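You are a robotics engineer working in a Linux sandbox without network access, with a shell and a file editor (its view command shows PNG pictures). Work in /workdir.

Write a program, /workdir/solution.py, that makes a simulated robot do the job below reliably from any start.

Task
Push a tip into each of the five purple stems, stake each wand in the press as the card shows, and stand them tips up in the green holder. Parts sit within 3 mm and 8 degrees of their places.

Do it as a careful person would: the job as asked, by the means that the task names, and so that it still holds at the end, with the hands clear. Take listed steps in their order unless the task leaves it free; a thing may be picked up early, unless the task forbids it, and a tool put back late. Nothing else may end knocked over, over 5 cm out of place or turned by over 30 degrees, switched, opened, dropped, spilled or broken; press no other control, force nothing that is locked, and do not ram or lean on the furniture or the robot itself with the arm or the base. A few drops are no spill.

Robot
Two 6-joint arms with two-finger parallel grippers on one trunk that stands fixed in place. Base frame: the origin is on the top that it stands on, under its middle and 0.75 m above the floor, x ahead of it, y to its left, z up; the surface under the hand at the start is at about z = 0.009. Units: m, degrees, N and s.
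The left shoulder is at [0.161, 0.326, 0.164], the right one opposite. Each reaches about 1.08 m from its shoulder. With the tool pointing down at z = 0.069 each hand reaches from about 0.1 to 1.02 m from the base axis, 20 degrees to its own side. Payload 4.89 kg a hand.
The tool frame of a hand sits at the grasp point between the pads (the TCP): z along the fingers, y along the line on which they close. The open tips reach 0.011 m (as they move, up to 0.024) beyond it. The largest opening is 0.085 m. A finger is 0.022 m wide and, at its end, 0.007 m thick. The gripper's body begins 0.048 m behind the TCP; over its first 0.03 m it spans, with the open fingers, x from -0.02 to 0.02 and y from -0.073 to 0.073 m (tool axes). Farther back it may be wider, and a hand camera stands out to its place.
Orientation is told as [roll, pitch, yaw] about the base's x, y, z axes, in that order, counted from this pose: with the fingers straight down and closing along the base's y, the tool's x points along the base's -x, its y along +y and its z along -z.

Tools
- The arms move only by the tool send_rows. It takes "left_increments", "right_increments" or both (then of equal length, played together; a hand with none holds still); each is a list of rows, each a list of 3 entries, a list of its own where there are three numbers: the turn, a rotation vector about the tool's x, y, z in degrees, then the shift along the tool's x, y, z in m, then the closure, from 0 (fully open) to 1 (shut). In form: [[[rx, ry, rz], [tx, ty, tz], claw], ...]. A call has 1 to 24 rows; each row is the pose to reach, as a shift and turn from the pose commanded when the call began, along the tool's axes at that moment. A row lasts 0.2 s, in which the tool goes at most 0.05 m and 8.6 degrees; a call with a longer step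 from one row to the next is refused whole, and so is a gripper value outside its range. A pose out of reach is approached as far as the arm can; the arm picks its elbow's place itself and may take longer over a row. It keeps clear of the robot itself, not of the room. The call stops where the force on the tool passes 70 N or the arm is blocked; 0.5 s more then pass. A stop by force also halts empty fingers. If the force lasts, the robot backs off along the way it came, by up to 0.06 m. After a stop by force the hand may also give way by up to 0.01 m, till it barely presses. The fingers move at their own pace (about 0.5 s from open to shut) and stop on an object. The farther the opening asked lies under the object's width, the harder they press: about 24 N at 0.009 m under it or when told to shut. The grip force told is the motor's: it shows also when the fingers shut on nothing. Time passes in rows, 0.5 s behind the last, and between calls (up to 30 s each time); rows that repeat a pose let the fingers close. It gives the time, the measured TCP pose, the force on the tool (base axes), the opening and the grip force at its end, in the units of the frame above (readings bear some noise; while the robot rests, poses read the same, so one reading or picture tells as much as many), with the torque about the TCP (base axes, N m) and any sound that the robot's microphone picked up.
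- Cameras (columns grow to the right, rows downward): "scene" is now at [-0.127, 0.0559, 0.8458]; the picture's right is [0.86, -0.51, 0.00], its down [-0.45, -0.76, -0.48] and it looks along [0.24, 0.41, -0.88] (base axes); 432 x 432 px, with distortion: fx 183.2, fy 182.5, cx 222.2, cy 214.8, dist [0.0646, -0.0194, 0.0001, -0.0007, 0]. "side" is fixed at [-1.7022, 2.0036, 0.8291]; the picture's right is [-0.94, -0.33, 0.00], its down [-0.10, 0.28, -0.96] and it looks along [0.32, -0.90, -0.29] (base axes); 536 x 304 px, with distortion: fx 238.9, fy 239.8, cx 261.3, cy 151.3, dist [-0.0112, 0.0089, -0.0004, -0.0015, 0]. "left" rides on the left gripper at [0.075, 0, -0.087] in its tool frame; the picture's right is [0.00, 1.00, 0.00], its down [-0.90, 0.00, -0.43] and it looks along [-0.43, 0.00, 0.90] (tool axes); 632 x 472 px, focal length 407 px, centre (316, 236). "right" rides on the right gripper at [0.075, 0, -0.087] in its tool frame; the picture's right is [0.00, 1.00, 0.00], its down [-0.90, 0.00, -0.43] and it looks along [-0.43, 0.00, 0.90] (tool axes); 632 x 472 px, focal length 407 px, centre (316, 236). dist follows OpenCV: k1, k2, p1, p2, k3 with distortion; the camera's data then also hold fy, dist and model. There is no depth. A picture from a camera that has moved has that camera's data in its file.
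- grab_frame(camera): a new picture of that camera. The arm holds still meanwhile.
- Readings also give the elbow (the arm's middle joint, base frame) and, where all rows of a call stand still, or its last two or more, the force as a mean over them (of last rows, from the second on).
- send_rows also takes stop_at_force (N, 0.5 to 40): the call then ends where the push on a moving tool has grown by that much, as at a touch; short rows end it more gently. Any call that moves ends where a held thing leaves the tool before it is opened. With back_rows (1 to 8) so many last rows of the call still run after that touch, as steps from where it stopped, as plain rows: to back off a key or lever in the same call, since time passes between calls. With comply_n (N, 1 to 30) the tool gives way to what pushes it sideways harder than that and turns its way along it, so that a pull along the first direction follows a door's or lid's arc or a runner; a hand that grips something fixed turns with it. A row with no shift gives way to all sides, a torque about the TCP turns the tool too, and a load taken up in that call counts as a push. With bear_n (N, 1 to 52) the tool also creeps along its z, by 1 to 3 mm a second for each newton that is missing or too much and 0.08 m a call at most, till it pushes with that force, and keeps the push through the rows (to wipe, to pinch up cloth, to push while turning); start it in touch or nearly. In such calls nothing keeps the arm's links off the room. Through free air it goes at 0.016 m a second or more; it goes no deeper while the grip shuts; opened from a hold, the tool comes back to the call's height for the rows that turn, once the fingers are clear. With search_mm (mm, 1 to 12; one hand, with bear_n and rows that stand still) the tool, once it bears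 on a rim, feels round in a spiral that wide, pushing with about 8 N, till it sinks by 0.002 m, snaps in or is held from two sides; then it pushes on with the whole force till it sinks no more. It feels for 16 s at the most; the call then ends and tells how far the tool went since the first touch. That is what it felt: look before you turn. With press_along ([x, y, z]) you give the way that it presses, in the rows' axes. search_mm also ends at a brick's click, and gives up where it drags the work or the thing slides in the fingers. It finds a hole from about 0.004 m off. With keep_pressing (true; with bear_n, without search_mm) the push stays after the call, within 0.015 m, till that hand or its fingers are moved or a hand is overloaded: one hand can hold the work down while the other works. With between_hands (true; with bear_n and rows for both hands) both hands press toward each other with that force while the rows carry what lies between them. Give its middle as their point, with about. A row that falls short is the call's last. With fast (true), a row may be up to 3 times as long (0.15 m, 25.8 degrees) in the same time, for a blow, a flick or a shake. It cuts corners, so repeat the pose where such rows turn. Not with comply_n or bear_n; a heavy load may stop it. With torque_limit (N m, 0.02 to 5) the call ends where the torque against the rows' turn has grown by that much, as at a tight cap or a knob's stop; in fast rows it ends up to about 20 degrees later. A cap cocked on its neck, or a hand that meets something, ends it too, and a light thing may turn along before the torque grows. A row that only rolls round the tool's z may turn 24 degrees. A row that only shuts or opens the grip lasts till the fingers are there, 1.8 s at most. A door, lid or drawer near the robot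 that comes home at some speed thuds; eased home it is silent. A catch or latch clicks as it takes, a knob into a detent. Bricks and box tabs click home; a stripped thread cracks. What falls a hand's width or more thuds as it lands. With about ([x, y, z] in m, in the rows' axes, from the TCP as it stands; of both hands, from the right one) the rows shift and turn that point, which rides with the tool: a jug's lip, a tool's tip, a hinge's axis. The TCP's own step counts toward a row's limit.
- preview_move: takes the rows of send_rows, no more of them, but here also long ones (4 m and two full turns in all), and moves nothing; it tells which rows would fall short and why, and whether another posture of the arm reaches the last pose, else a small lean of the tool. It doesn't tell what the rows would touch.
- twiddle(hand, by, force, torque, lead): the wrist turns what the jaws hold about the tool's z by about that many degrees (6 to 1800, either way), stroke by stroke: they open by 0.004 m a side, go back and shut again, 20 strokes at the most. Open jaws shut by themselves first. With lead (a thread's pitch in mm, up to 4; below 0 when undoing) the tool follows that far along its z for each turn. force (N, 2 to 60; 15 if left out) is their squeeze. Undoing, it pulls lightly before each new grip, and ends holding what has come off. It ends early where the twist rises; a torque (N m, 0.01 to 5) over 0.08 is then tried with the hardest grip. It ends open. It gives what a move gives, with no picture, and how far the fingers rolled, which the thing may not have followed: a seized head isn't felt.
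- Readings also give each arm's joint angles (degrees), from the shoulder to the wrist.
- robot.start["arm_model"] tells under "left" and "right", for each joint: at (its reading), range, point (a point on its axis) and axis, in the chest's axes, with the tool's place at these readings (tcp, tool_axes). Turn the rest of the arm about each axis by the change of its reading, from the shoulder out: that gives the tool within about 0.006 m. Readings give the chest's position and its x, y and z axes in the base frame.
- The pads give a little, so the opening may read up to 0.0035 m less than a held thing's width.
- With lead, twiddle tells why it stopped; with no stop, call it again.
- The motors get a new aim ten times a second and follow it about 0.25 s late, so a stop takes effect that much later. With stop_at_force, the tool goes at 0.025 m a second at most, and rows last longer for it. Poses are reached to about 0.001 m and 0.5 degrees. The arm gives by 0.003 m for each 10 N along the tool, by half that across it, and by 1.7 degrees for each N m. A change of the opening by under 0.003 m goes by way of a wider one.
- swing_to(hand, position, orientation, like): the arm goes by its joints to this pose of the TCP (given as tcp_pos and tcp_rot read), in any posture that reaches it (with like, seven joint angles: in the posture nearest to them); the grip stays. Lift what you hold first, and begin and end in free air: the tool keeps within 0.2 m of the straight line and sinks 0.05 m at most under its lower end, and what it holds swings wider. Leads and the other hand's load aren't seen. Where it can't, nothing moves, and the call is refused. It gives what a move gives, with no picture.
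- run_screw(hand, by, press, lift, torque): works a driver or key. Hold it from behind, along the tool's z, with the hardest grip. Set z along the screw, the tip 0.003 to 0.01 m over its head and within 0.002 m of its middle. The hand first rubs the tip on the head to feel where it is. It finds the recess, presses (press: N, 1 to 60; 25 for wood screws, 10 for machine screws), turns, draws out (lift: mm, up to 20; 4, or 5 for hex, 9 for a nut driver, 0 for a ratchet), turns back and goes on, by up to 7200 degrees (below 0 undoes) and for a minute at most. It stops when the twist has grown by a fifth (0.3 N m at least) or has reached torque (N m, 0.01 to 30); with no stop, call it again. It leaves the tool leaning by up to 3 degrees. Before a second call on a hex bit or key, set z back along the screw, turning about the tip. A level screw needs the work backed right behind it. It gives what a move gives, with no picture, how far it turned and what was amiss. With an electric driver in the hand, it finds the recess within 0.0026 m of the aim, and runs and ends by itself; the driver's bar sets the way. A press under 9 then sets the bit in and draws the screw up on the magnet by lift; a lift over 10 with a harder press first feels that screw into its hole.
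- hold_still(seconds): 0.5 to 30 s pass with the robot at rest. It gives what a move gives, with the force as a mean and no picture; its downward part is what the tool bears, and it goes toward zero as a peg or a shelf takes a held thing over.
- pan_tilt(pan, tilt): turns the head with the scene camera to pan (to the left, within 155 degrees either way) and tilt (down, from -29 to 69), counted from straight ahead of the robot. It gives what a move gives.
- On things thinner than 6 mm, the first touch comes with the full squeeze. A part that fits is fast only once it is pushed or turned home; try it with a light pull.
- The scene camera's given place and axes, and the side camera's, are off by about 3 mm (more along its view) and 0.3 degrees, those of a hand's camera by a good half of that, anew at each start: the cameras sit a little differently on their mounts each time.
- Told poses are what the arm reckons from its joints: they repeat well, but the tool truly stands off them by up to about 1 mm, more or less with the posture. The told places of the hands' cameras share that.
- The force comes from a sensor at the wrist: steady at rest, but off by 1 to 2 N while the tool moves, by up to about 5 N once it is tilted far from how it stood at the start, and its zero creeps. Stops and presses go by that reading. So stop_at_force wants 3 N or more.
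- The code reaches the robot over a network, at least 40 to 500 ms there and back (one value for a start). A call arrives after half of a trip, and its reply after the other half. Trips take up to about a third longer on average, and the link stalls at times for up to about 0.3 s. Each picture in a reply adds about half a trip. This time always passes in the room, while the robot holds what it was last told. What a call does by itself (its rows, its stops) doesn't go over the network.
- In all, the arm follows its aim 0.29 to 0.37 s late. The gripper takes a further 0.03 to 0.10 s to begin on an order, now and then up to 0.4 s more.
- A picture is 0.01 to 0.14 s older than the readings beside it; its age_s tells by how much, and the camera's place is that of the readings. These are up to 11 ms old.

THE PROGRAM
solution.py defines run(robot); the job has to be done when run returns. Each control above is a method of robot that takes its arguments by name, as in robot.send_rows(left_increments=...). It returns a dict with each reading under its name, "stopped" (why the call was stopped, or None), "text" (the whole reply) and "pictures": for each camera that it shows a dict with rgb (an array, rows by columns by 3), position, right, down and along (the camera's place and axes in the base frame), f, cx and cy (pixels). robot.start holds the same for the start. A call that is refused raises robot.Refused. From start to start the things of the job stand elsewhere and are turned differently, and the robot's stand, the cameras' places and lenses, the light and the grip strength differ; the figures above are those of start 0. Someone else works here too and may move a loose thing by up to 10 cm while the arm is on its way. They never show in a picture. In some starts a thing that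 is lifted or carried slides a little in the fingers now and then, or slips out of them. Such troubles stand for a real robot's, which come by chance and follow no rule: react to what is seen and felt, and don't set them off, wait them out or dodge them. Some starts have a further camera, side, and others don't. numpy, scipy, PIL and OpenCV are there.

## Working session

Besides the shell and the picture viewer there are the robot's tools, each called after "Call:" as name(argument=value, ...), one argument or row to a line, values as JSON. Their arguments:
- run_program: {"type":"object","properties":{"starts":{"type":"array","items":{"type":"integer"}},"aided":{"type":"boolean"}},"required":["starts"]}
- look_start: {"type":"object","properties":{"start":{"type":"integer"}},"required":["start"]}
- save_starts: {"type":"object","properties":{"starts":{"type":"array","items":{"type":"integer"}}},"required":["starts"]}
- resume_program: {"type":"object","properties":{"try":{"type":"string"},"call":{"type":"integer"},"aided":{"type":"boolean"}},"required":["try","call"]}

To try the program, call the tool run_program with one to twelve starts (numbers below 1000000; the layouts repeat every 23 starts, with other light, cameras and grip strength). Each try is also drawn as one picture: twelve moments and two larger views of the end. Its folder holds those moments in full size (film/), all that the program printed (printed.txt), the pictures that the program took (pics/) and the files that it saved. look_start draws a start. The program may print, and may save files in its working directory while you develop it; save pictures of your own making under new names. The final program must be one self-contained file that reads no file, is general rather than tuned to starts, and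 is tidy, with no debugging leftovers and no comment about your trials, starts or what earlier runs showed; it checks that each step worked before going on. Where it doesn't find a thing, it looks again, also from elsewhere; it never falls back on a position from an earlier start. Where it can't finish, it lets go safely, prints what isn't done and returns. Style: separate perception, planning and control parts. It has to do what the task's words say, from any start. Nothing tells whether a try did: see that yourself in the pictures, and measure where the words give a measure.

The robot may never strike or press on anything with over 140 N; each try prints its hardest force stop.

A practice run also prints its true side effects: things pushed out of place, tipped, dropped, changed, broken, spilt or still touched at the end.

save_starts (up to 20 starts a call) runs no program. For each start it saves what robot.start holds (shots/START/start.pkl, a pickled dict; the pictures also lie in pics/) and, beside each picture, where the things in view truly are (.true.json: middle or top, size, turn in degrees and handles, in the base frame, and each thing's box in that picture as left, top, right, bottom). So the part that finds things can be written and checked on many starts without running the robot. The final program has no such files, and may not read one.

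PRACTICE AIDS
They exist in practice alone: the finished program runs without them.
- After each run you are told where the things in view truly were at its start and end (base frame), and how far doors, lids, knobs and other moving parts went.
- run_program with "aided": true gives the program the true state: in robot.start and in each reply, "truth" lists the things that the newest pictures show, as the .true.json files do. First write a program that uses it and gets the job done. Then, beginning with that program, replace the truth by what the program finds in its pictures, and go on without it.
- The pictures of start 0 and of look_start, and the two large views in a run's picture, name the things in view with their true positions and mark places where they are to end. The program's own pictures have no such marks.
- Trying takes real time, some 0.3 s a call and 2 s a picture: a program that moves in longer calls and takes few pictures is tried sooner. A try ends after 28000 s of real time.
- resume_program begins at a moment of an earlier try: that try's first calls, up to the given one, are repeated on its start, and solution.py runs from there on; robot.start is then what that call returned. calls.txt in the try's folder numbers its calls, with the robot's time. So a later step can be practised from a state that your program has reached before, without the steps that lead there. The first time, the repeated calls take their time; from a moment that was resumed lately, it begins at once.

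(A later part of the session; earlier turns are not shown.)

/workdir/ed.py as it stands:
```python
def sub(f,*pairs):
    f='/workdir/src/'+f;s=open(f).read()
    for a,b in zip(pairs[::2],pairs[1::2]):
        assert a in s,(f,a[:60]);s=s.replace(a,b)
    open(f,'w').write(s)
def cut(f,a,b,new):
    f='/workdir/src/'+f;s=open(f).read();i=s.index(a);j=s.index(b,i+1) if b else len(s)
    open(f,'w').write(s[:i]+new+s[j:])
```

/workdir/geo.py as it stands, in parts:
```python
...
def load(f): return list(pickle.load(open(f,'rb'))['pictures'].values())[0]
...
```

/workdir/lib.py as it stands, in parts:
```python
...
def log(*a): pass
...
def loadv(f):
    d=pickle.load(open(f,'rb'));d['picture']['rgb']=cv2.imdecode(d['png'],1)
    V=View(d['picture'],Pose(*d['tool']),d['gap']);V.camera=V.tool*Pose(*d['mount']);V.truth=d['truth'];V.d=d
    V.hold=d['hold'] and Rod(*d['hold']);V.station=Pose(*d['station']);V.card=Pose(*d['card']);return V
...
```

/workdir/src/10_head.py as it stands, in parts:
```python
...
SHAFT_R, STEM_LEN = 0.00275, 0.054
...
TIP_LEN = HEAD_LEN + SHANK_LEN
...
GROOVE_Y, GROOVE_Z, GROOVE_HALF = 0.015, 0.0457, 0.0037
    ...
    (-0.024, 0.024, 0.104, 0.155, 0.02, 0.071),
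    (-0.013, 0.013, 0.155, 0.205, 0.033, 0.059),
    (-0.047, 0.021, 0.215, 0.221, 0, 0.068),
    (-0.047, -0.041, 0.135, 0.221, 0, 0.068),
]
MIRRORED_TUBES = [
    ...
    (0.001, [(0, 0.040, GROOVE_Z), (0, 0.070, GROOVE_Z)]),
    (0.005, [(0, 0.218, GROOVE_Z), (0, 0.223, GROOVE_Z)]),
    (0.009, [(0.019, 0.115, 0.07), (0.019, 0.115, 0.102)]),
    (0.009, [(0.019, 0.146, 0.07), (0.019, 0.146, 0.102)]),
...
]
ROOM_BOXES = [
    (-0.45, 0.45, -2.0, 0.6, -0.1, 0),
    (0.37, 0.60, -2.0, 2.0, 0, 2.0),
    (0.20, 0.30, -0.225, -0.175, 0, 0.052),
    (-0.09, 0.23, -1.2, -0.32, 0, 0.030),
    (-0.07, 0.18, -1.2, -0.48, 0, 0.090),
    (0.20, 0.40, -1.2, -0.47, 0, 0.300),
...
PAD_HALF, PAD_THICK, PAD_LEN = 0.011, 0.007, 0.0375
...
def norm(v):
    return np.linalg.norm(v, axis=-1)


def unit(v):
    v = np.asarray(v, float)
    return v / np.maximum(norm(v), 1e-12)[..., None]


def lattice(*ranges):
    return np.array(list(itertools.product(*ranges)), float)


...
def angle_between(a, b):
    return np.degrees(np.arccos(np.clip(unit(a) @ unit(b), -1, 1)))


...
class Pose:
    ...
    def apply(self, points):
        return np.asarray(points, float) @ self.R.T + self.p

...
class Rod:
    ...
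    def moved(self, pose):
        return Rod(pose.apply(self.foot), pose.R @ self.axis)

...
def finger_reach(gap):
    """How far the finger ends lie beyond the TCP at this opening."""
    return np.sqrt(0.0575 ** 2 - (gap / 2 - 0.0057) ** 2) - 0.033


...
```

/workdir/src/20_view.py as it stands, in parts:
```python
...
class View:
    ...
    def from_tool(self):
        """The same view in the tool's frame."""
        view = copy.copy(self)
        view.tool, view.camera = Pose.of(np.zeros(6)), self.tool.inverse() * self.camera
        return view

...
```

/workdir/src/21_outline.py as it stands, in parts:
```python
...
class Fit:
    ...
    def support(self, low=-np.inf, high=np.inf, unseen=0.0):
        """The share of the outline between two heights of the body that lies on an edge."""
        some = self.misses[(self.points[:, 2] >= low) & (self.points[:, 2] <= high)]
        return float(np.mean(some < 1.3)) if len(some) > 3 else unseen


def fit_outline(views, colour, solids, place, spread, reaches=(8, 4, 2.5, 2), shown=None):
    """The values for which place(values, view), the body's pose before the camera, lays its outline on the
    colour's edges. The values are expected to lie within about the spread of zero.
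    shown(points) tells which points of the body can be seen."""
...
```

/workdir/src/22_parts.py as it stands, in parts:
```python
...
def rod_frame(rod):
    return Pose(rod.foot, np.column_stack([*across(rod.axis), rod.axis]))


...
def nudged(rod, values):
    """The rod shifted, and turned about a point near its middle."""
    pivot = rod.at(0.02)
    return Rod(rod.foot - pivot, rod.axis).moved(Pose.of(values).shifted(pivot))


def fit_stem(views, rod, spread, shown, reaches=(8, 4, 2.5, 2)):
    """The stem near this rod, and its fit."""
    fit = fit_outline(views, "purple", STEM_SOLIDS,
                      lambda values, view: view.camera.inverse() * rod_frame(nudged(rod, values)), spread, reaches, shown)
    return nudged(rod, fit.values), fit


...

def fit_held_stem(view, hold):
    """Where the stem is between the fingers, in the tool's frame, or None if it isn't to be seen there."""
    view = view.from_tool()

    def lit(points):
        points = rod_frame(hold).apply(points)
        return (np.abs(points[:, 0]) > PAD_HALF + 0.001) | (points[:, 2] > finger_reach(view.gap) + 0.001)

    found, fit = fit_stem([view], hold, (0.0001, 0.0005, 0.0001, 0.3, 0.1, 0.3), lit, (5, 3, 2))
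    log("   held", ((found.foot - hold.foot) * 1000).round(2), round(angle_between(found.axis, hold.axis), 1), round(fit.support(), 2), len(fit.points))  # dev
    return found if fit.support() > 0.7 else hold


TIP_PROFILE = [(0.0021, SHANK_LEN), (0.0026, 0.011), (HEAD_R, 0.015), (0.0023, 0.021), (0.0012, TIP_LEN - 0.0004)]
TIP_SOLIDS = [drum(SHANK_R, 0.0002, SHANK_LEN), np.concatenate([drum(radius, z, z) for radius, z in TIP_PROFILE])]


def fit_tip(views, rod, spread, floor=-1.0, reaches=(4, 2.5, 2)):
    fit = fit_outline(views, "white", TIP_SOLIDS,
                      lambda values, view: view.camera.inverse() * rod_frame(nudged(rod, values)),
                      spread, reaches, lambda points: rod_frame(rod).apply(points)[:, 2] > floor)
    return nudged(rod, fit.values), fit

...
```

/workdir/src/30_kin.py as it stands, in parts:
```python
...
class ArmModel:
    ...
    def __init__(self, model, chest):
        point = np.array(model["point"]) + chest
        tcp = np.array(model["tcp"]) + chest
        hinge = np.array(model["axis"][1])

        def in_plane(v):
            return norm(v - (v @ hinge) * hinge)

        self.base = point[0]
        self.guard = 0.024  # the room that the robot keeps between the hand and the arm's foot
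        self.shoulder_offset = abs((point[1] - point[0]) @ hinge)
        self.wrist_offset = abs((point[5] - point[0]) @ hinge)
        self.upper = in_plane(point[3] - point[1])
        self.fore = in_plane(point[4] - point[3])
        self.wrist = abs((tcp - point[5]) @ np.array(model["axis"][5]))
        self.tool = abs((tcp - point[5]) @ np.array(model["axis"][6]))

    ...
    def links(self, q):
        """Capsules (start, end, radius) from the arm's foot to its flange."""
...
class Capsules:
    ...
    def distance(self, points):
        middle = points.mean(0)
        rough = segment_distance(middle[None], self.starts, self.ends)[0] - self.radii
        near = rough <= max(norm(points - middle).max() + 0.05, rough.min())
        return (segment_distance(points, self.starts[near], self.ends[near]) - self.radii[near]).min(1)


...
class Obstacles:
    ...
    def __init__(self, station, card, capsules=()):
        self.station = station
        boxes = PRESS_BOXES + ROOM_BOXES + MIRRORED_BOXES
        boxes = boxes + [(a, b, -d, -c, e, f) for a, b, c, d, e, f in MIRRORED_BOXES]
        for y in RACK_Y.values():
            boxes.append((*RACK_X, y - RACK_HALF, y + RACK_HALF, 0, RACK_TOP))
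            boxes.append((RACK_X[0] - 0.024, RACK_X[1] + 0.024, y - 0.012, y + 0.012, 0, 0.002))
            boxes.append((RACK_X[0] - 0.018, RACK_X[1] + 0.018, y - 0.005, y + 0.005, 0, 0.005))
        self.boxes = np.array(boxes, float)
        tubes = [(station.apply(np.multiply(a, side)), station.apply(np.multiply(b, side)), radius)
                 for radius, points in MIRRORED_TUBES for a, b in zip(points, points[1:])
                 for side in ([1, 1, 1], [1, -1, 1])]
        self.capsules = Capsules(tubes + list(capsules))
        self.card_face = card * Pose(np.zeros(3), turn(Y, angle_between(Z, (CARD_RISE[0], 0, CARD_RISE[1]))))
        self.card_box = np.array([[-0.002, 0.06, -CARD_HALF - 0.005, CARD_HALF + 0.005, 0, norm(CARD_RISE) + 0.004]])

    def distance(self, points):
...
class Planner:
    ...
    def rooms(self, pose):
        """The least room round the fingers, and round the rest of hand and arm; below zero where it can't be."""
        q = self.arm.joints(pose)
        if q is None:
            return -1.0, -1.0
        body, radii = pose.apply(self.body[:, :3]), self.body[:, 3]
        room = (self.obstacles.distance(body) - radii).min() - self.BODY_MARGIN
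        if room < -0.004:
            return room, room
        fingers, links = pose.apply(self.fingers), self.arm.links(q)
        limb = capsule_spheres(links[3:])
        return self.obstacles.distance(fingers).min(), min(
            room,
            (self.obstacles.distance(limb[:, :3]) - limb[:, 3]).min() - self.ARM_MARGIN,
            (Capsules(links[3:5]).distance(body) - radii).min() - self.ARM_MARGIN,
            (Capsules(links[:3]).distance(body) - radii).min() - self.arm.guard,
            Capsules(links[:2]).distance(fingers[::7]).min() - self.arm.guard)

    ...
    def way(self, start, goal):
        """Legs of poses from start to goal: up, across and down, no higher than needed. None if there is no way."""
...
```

```bash
cd /workdir
cp -r src v/src_before_039 && python3 - <<'E'
from ed import *
sub('10_head.py','''    (-0.013, 0.013, 0.155, 0.205, 0.033, 0.059),
    (-0.047, 0.021, 0.215, 0.221, 0, 0.068),
    (-0.047, -0.041, 0.135, 0.221, 0, 0.068),
''','''    (-0.047, 0.021, 0.216, 0.221, 0, 0.068),
    (-0.047, -0.042, 0.135, 0.221, 0, 0.068),
''','''    (0.005, [(0, 0.218, GROOVE_Z), (0, 0.223, GROOVE_Z)]),
''','''    (0.0128, [(0, 0.155, GROOVE_Z), (0, 0.181, GROOVE_Z)]),
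    (0.0098, [(0, 0.181, GROOVE_Z), (0, 0.206, GROOVE_Z)]),
    (0.005, [(0, 0.218, GROOVE_Z), (0, 0.223, GROOVE_Z)]),
''','''ROOM_BOXES = [''','''SUPPLY_TUBES = [
    (0.006, [(0.207, -0.043, 0.012), (0.221, -0.066, 0.011), (0.229, -0.090, 0.007), (0.208, -0.138, 0.005),
             (0.200, -0.164, 0.009), (0.202, -0.180, 0.014), (0.211, -0.197, 0.018), (0.232, -0.200, 0.016)]),
    (0.006, [(0.296, -0.199, 0.013), (0.321, -0.199, 0.008), (0.352, -0.206, 0.004)]),
]
ROOM_BOXES = [''','''    (0.20, 0.30, -0.225, -0.175, 0, 0.052),
    (-0.09, 0.23, -1.2, -0.32, 0, 0.030),
''','''    (0.198, 0.270, -0.212, -0.188, 0.036, 0.054),
    (0.230, 0.300, -0.214, -0.186, 0, 0.054),
    (0.235, 0.285, -0.232, -0.168, 0, 0.008),
    (-0.09, 0.25, -1.2, -0.32, 0, 0.030),
''')
sub('30_kin.py','''        tubes = [(station.apply(np.multiply(a, side)), station.apply(np.multiply(b, side)), radius)
                 for radius, points in MIRRORED_TUBES for a, b in zip(points, points[1:])
                 for side in ([1, 1, 1], [1, -1, 1])]
''','''        tubes = SUPPLY_TUBES + MIRRORED_TUBES + [(radius, np.multiply(way, (1, -1, 1))) for radius, way in MIRRORED_TUBES]
        tubes = [(station.apply(a), station.apply(b), radius) for radius, way in tubes for a, b in zip(way, way[1:])]
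''','''Capsules(links[:2]).distance(fingers[::7]).min() - self.arm.guard)''','''Capsules(links[:3]).distance(fingers).min() - self.arm.guard)''','self.guard = 0.024','self.guard = 0.026')
E
cat > a.py <<'E'
from ov import *
L=[]
for f in sorted(glob.glob('runs/02[08]_*/v*.pkl')):
    d=pickle.load(open(f,'rb'))
    if d['hold'] and d['length']!=TIP_LEN: L.append(f)
print(len(L));pickle.dump(L,open('v/held.pkl','wb'))
ims=[];seen={}
for f in L:
    V=loadv(f);a=V.hold.axis;k=(round(np.degrees(np.arctan2(a[0],-a[2]))/15),V.gap>0.01,V.hold.moved(V.tool).lean>45)
    seen[k]=seen.get(k,0)+1
    if seen[k] in (1,9): ims.append(cv2.resize(V.rgb[110:390,246:386,::-1],None,fx=1.3,fy=1.3))
print(seen);ims=ims[:14];ims+=[ims[0]*0]*(14-len(ims))
cv2.imwrite('v/a.png',np.vstack([np.hstack(ims[:7]),np.hstack(ims[7:])]))
E
python3 a.py
```

```text
118
{(0, False, np.False_): 32, (4, True, np.True_): 36, (4, True, np.False_): 32, (4, False, np.False_): 3, (1, False, np.False_): 3, (3, True, np.False_): 3, (9, True, np.True_): 1, (-3, False, np.False_): 2, (-4, False, np.False_): 1, (-2, True, np.False_): 3, (-2, False, np.False_): 1, (-1, False, np.False_): 1}
```

View /workdir/v/a.png

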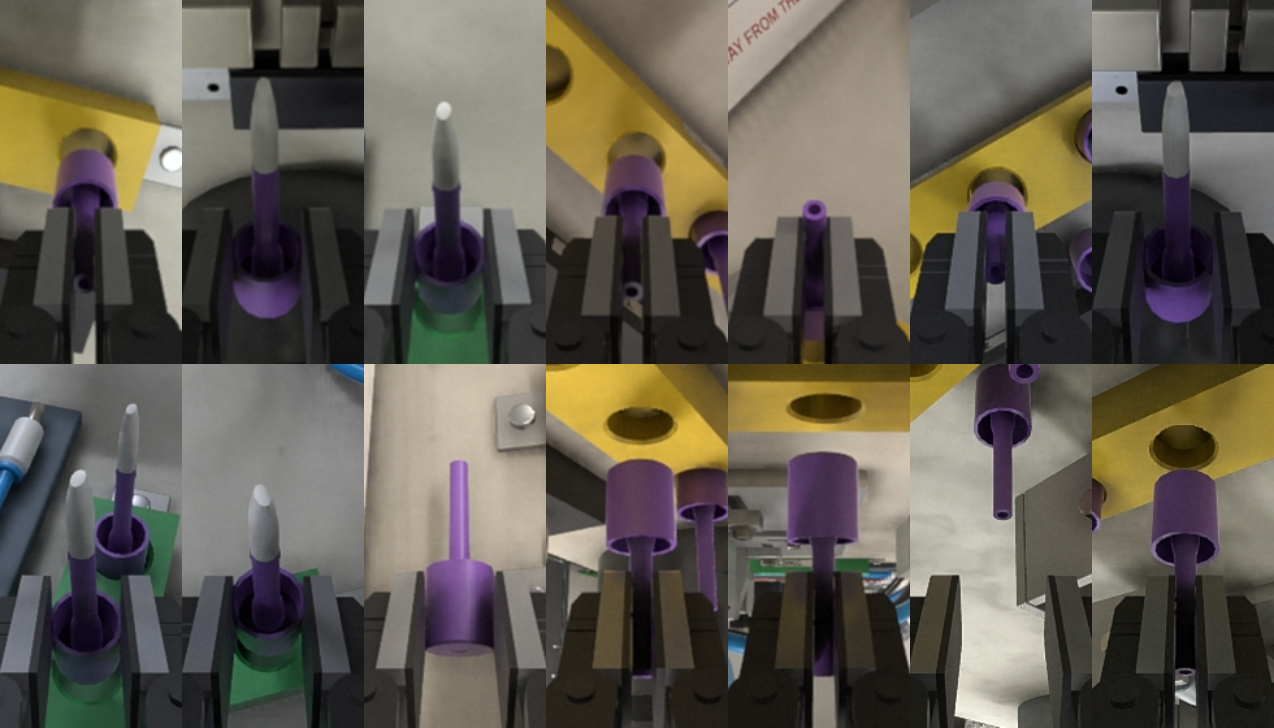

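```bash
cd /workdir && python3 - <<'E'
from ed import *
cut('22_parts.py','def fit_held_stem','TIP_PROFILE =','''def fit_held_stem(view, hold):
    """How the stem sits in the tool's frame: as it was gripped, unless it is seen to have slid between the pads."""
    view = view.from_tool()

    def fitted(rod, slide, twist):
        def lit(points):
            held = rod_frame(rod).apply(points)
            clear = (np.abs(held[:, 0]) > PAD_HALF + 0.001) | (held[:, 2] > finger_reach(view.gap) + 0.001)
            return clear | (np.abs(held[:, 1]) < view.gap / 2 - 0.003)

        rod, fit = fit_stem([view], rod, (slide, 0.0005, slide, 0.3, twist, 0.3), lit, (5, 3, 2))
        return fit.error() + 15 * norm(rod.foot - hold.foot), rod

    error, unmoved = fitted(hold, 0.0001, 0.1)
    guesses = [nudged(hold, (x, 0, z, 0, twist, 0)) for x, z, twist in
               lattice((-0.009, -0.006, -0.003, 0, 0.003, 0.006), (0, 0.006, 0.012), (0, -12, 12))]
    least, slid = min((fitted(guess, 0.002, 3) for guess in guesses), key=lambda result: result[0])
    log("   held", round(error, 2), round(least, 2), ((slid.foot - hold.foot) * 1000).round(1), round(angle_between(slid.axis, hold.axis), 1))  # dev
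    return slid if least < min(1.3, error - 0.5) else unmoved


''')
sub('21_outline.py','''        return float(np.mean(some < 1.3)) if len(some) > 3 else unseen
''','''        return float(np.mean(some < 1.3)) if len(some) > 3 else unseen

    def error(self):
        """From 0 for a long outline that lies on its edges to 4 for none."""
        return float(np.mean(np.minimum(np.r_[self.misses, [2] * 4], 2) ** 2))
''')
E
cat > a.py <<'E'
import lib
from lib import *
L=pickle.load(open('v/held.pkl','rb'));g=np.random.default_rng(0);last=[]
lib.log=lambda *a:last.append(a)
t0=time.time()
for f in L[::3]:
    V=loadv(f);a=V.hold.axis;k=round(np.degrees(np.arctan2(a[0],-a[2])))
    if 0.019<V.gap: continue
    r=fit_held_stem(V,V.hold);o='%3d %2d | %s %s %s %s |'%(k,V.gap*1000,*last[-1][1:])
    d=unit(-V.hold.axis*g.random()+V.tool.R.T@-Z*g.random())*(1,0,1)*g.uniform(0.003,0.011);tw=g.normal(0,4)
    h=nudged(V.hold,(*-d,0,tw,0));r=fit_held_stem(V,h)
    print(o,(d*1000).round(0)[::2],round(tw),*last[-1][1:3],'err',((r.foot-V.hold.foot)*1000).round(1)[::2],round(angle_between(r.axis,V.hold.axis)))
print(time.time()-t0)
E
python3 a.py | sed 's/  */ /g'
```

```text
 0 5 | 1.27 0.65 [ 1. 0.2 -0.4] 0.8 | [-0. 3.] 0 2.38 0.6 err [ 1.8 -2. ] 2
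 0 5 | 0.65 0.56 [ 0.5 0.2 -0.5] 0.8 | [-0. 8.] 4 2.28 0.63 err [ 1.3 -1.8] 2
 60 18 | 1.36 1.29 [ 0.4 0.1 -0.2] 0.7 | [-8. 5.] 0 3.27 1.31 err [ 8.3 -4.7] 0
 65 18 | 1.23 0.94 [-0. -0. -0.8] 0.2 | [-8. 4.] -3 3.0 0.94 err [ 2.5 -3.4] 2
 0 5 | 0.75 0.59 [0.5 0.6 0.2] 0.5 | [0. 5.] 4 2.1 0.65 err [ 2.1 -2.7] 4
 65 5 | 1.49 1.16 [-0.7 0.5 -0. ] 0.9 | [-8. 4.] 1 3.09 1.28 err [ 1.7 -2.4] 0
 65 17 | 1.57 1.05 [-2.4 0.4 2.3] 1.1 | [-6. 9.] -4 3.31 1.26 err [ 2. -1.7] 6
 60 18 | 1.84 1.51 [-0.2 0.4 -0.6] 0.6 | [-7. 4.] -1 3.31 1.52 err [ 7.2 -4.5] 1
 0 5 | 0.87 0.57 [0.3 0.2 0.6] 1.8 | [-0. 7.] 1 2.51 0.66 err [ 0.7 -0.1] 3
 0 5 | 0.57 0.6 [ 0.3 0.1 -0. ] 1.6 | [-0. 10.] 6 2.37 0.6 err [ 1.8 -2.5] 6
 60 18 | 1.22 1.26 [ 0.5 0.1 -0.7] 0.2 | [-7. 4.] 3 3.26 1.22 err [ 2. -2.2] 2
 65 18 | 1.41 1.05 [ 0.5 0.2 -1.5] 0.5 | [0. 5.] 8 1.65 1.0 err [ 2.1 -3.3] 0
 55 18 | 1.94 1.4 [1. 0.2 9.2] 15.5 | [-8. 5.] -5 3.5 1.56 err [ 6.7 -6.8] 5
140 18 | 0.76 0.75 [ 0.4 -0.1 -0.5] 0.3 | [-4. -4.] 2 2.4 1.11 err [-0.5 1.6] 6
 15 5 | 1.0 0.72 [ 0.4 -0. 1. ] 13.6 | [-1. 5.] -3 4.0 0.66 err [ 2.9 -4.7] 9
 65 18 | 1.51 0.95 [-2.3 -0.4 1.9] 1.0 | [-2. 3.] -2 1.84 1.03 err [-1. 0.5] 1
 60 18 | 1.55 1.14 [ 0.8 -0.2 10.9] 20.7 | [-4. 2.] 5 4.0 1.06 err [0.2 9.2] 17
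 60 18 | 1.94 1.11 [-2.1 -0.1 1.3] 1.3 | [-6. 6.] 3 3.05 1.29 err [ 0.5 -1.4] 1
 0 5 | 0.59 0.52 [ 0.3 -0.1 0.2] 0.4 | [-0. 7.] 2 2.38 0.61 err [ 0.9 -0.9] 1
 0 5 | 0.55 0.46 [ 0.5 -0.2 -0.5] 0.6 | [ 0. 11.] 4 2.42 0.58 err [ 1.6 -2.5] 4
 65 18 | 1.0 0.86 [ 1.1 0. -0.8] 1.3 | [-4. 6.] -3 2.47 0.96 err [ 1.2 -0.9] 1
 60 18 | 1.36 1.34 [ 0.8 -0.2 -0.5] 0.3 | [-8. 4.] 3 3.4 1.34 err [ 8. -3.6] 3
 60 5 | 1.17 1.15 [-0.2 -0.4 -0.1] 0.3 | [-9. 5.] 7 4.0 1.38 err [10.3 -3.2] 7
 0 5 | 0.49 0.46 [ 0.2 -0.3 -0. ] 0.2 | [ 0. 11.] -3 2.84 0.62 err [ 1.2 -2.6] 2
 60 18 | 1.66 1.45 [-1.4 -0.6 0.8] 2.6 | [-9. 5.] -2 4.0 1.5 err [ 8.4 -5.8] 2
 65 18 | 1.35 1.01 [-1.2 -0.3 0.5] 0.9 | [-6. 7.] 4 2.94 0.97 err [-0.6 0. ] 1
 50 18 | 1.98 1.33 [-3.9 -0.5 12.6] 8.3 | [-5. 4.] -5 2.71 1.32 err [ 4. -5.6] 5
 0 5 | 0.65 0.62 [ 0.2 0. -0.8] 0.7 | [-0. 8.] 2 2.35 0.58 err [ 2.3 -5.3] 2
 65 18 | 0.99 0.94 [ 0.4 0.1 -0.9] 0.2 | [-8. 4.] 1 3.08 1.02 err [ 1.9 -2.4] 1
 60 18 | 1.33 1.31 [ 0.6 0.2 -0.9] 0.3 | [-8. 5.] 3 3.39 1.43 err [ 8.9 -4. ] 3
 65 17 | 1.1 1.03 [ 0.4 0.1 -0.8] 0.8 | [-3. 10.] 3 3.23 1.09 err [ 2.3 -2.7] 2
 0 5 | 0.68 0.64 [ 0.4 0. -0.3] 0.5 | [ 0. 10.] -3 2.8 0.72 err [ 2.2 -3.1] 7
 0 5 | 0.69 0.57 [-0.5 -0.1 0.9] 8.0 | [-0. 8.] -2 2.72 0.65 err [ 0.9 -1.3] 2
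 65 18 | 1.47 1.34 [-0.6 0.1 0.5] 1.1 | [-3. 5.] 1 2.26 1.48 err [ 3. -4.] 1
 60 18 | 1.44 1.37 [ 0.7 -0.2 -0.3] 0.6 | [-9. 5.] 6 4.0 1.3 err [ 4. -3.8] 4
-45 5 | 0.73 0.58 [-1.3 -0.1 2. ] 6.6 | [7. 7.] 1 2.61 0.73 err [-1.1 1.7] 5
 0 5 | 0.48 0.48 [ 0.1 -0. -0.3] 1.5 | [0. 3.] 1 1.88 0.48 err [ 1.1 -2.4] 2
 65 17 | 1.14 1.01 [ 0.4 -0.1 -1.1] 0.3 | [-0. 3.] -3 2.53 0.86 err [ 1.4 -1.9] 3
 60 18 | 1.41 1.35 [ 0.8 0. -1.3] 0.4 | [-4. 3.] -3 3.05 1.33 err [ 3.9 -3.7] 3
148.87004041671753
```

```bash
cd /workdir && python3 - <<'E'
from ed import *
cut('22_parts.py','def fit_held_stem','TIP_PROFILE =','''def fit_held_stem(view, hold, tipped):
    """How the stem sits in the tool's frame, and whether it has slid from where it was gripped."""
    view = view.from_tool()

    def fitted(rod, slide, twist):
        def lit(points):
            x, y, z = np.abs(rod_frame(rod).apply(points)).T
            clear = (x > PAD_HALF + 0.001) | (y < view.gap / 2 - 0.003) | (z > finger_reach(view.gap) + 0.001)
            return clear & (points[:, 2] < STEM_LEN - 0.001 * tipped)

        found, fit = fit_stem([view], rod, (slide, 0.0005, slide, 0.3, twist, 0.3), lit, (5, 3, 2))
        return found, fit.error() + 15 * norm(found.foot - hold.foot)

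    unmoved, error = fitted(hold, 0.0001, 0.1)
    slides = lattice(np.arange(-0.009, 0.007, 0.003), (0, 0.006, 0.012), (0, -15, 15)) if error > 1.5 else ()
    slid, least = min((fitted(nudged(hold, (x, 0, z, 0, twist, 0)), 0.002, 3) for x, z, twist in slides),
                      key=lambda result: result[1], default=(hold, error))
    log("   held", round(error, 2), round(least, 2), ((slid.foot - hold.foot) * 1000).round(1), round(angle_between(slid.axis, hold.axis), 1))  # dev
    if least < min(1.5, error - 0.9):
        return slid, True
    return (unmoved if error < 1.5 else hold), False


''')
E
sed -i 's/fit_held_stem(V,V.hold)/fit_held_stem(V,V.hold,V.d["length"]==WAND_LEN)/; s/fit_held_stem(V,h)/fit_held_stem(V,h,V.d["length"]==WAND_LEN)/; s/L\[::3\]/L[1::2]/' a.py; sed -i "s/print(o,(d\*1000).*/print(o.split('[')[0],'|',(d*1000).round(0)[::2],round(tw),*last[-1][1:3],r[1])/" a.py; python3 a.py | sed 's/  */ /g' | sort -n | paste - -
```

```text
-45 5 | 0.71 0.71 | [5. 5.] -3 2.75 0.47 True	 0 5 | 0.48 0.48 | [0. 4.] 1 2.2 0.5 True
 0 5 | 0.55 0.55 | [-0. 9.] 1 2.55 0.57 True	 0 5 | 0.57 0.57 | [-0. 6.] 2 2.36 0.59 True
 0 5 | 0.58 0.58 | [-0. 7.] 2 2.31 0.63 True	 0 5 | 0.58 0.58 | [0. 6.] -2 2.46 0.65 True
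 0 5 | 0.6 0.6 | [0. 3.] 0 2.1 0.62 True	 0 5 | 0.6 0.6 | [0. 7.] -5 2.85 0.71 True
 0 5 | 0.61 0.61 | [-0. 4.] 1 2.44 0.65 True	 0 5 | 0.64 0.64 | [0. 8.] 2 2.45 0.55 True
 0 5 | 0.65 0.65 | [-0. 8.] 4 2.28 0.63 True	 0 5 | 0.67 0.67 | [0. 9.] 3 2.47 0.6 True
 0 5 | 0.69 0.69 | [-0. 5.] 1 2.23 0.58 True	 0 5 | 0.72 0.72 | [0. 5.] 1 2.34 0.54 True
 0 5 | 0.73 0.73 | [ 0. 11.] -4 2.91 0.64 True	 0 5 | 0.8 0.8 | [0. 8.] 1 2.44 0.67 True
 0 5 | 0.92 0.92 | [ 0. 10.] 1 2.61 0.65 True	 15 5 | 0.79 0.79 | [-3. 10.] 6 1.79 0.72 True
 15 5 | 0.95 0.95 | [-2. 9.] -5 4.0 0.87 True	 50 18 | 1.71 1.32 | [-4. 3.] -3 2.47 1.14 True
 55 18 | 1.19 1.19 | [-3. 2.] -3 1.84 1.06 False	 55 18 | 1.21 1.21 | [-6. 4.] -2 2.92 0.63 True
 55 18 | 1.22 1.22 | [-9. 6.] 3 3.33 0.99 True	 55 18 | 1.24 1.24 | [-4. 3.] 8 3.28 0.9 True
 55 18 | 1.44 1.44 | [-3. 2.] -1 2.98 1.35 True	 60 17 | 0.97 0.97 | [-9. 5.] -1 3.24 1.16 True
 60 18 | 0.85 0.85 | [-9. 5.] 3 4.0 0.79 True	 60 18 | 0.87 0.87 | [-8. 5.] 3 3.17 0.86 True
 60 18 | 0.87 0.87 | [-9. 5.] 4 4.0 1.06 True	 60 18 | 0.89 0.89 | [-9. 5.] -3 3.31 0.75 True
 60 18 | 0.91 0.91 | [-6. 4.] 1 3.29 0.91 True	 60 18 | 0.94 0.94 | [-3. 2.] 1 3.0 0.88 True
 60 18 | 0.94 0.94 | [-6. 3.] -3 3.2 0.8 True	 60 18 | 0.96 0.96 | [-7. 4.] -3 3.28 0.81 True
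 60 18 | 0.97 0.97 | [-3. 2.] -3 1.65 0.74 True	 60 18 | 1.03 1.03 | [-9. 5.] 6 3.1 1.04 True
 60 18 | 1.04 1.04 | [-9. 5.] -5 3.22 1.06 True	 60 18 | 1.28 1.28 | [-8. 5.] 1 4.0 1.24 True
 60 18 | 1.45 1.45 | [-7. 4.] 3 4.0 0.93 True	 60 18 | 1.57 0.59 | [-5. 8.] 4 2.25 0.66 True
 65 17 | 0.57 0.57 | [-6. 5.] 3 2.4 0.46 True	 65 17 | 0.63 0.63 | [-2. 10.] -6 2.79 0.68 True
 65 17 | 0.78 0.78 | [-3. 5.] 7 2.4 0.62 True	 65 17 | 0.81 0.81 | [-8. 4.] -3 2.87 0.43 True
 65 18 | 0.44 0.44 | [ 3. 10.] -2 3.35 0.56 True	 65 18 | 0.54 0.54 | [0. 7.] 2 3.1 0.46 True
 65 18 | 0.55 0.55 | [-4. 4.] 7 2.71 0.48 True	 65 18 | 0.62 0.62 | [-6. 8.] 4 1.12 1.12 False
 65 18 | 0.67 0.67 | [-0. 5.] -3 2.5 0.43 True	 65 18 | 0.7 0.7 | [-1. 9.] 0 3.19 0.44 True
 65 18 | 0.7 0.7 | [-2. 3.] -2 0.95 0.95 False	 65 18 | 0.85 0.85 | [-3. 5.] 4 1.6 0.37 True
 65 18 | 1.05 1.05 | [ 4. 10.] -3 3.36 0.55 True	 65 18 | 1.05 1.05 | [0. 5.] 5 2.4 0.43 True
 65 18 | 1.14 1.14 | [ 3. 10.] 7 4.0 0.79 True	 65 5 | 1.49 1.49 | [-8. 4.] -1 3.24 1.27 True
102.78240728378296	140 18 | 0.76 0.76 | [-10. 1.] 4 2.92 0.78 True
```

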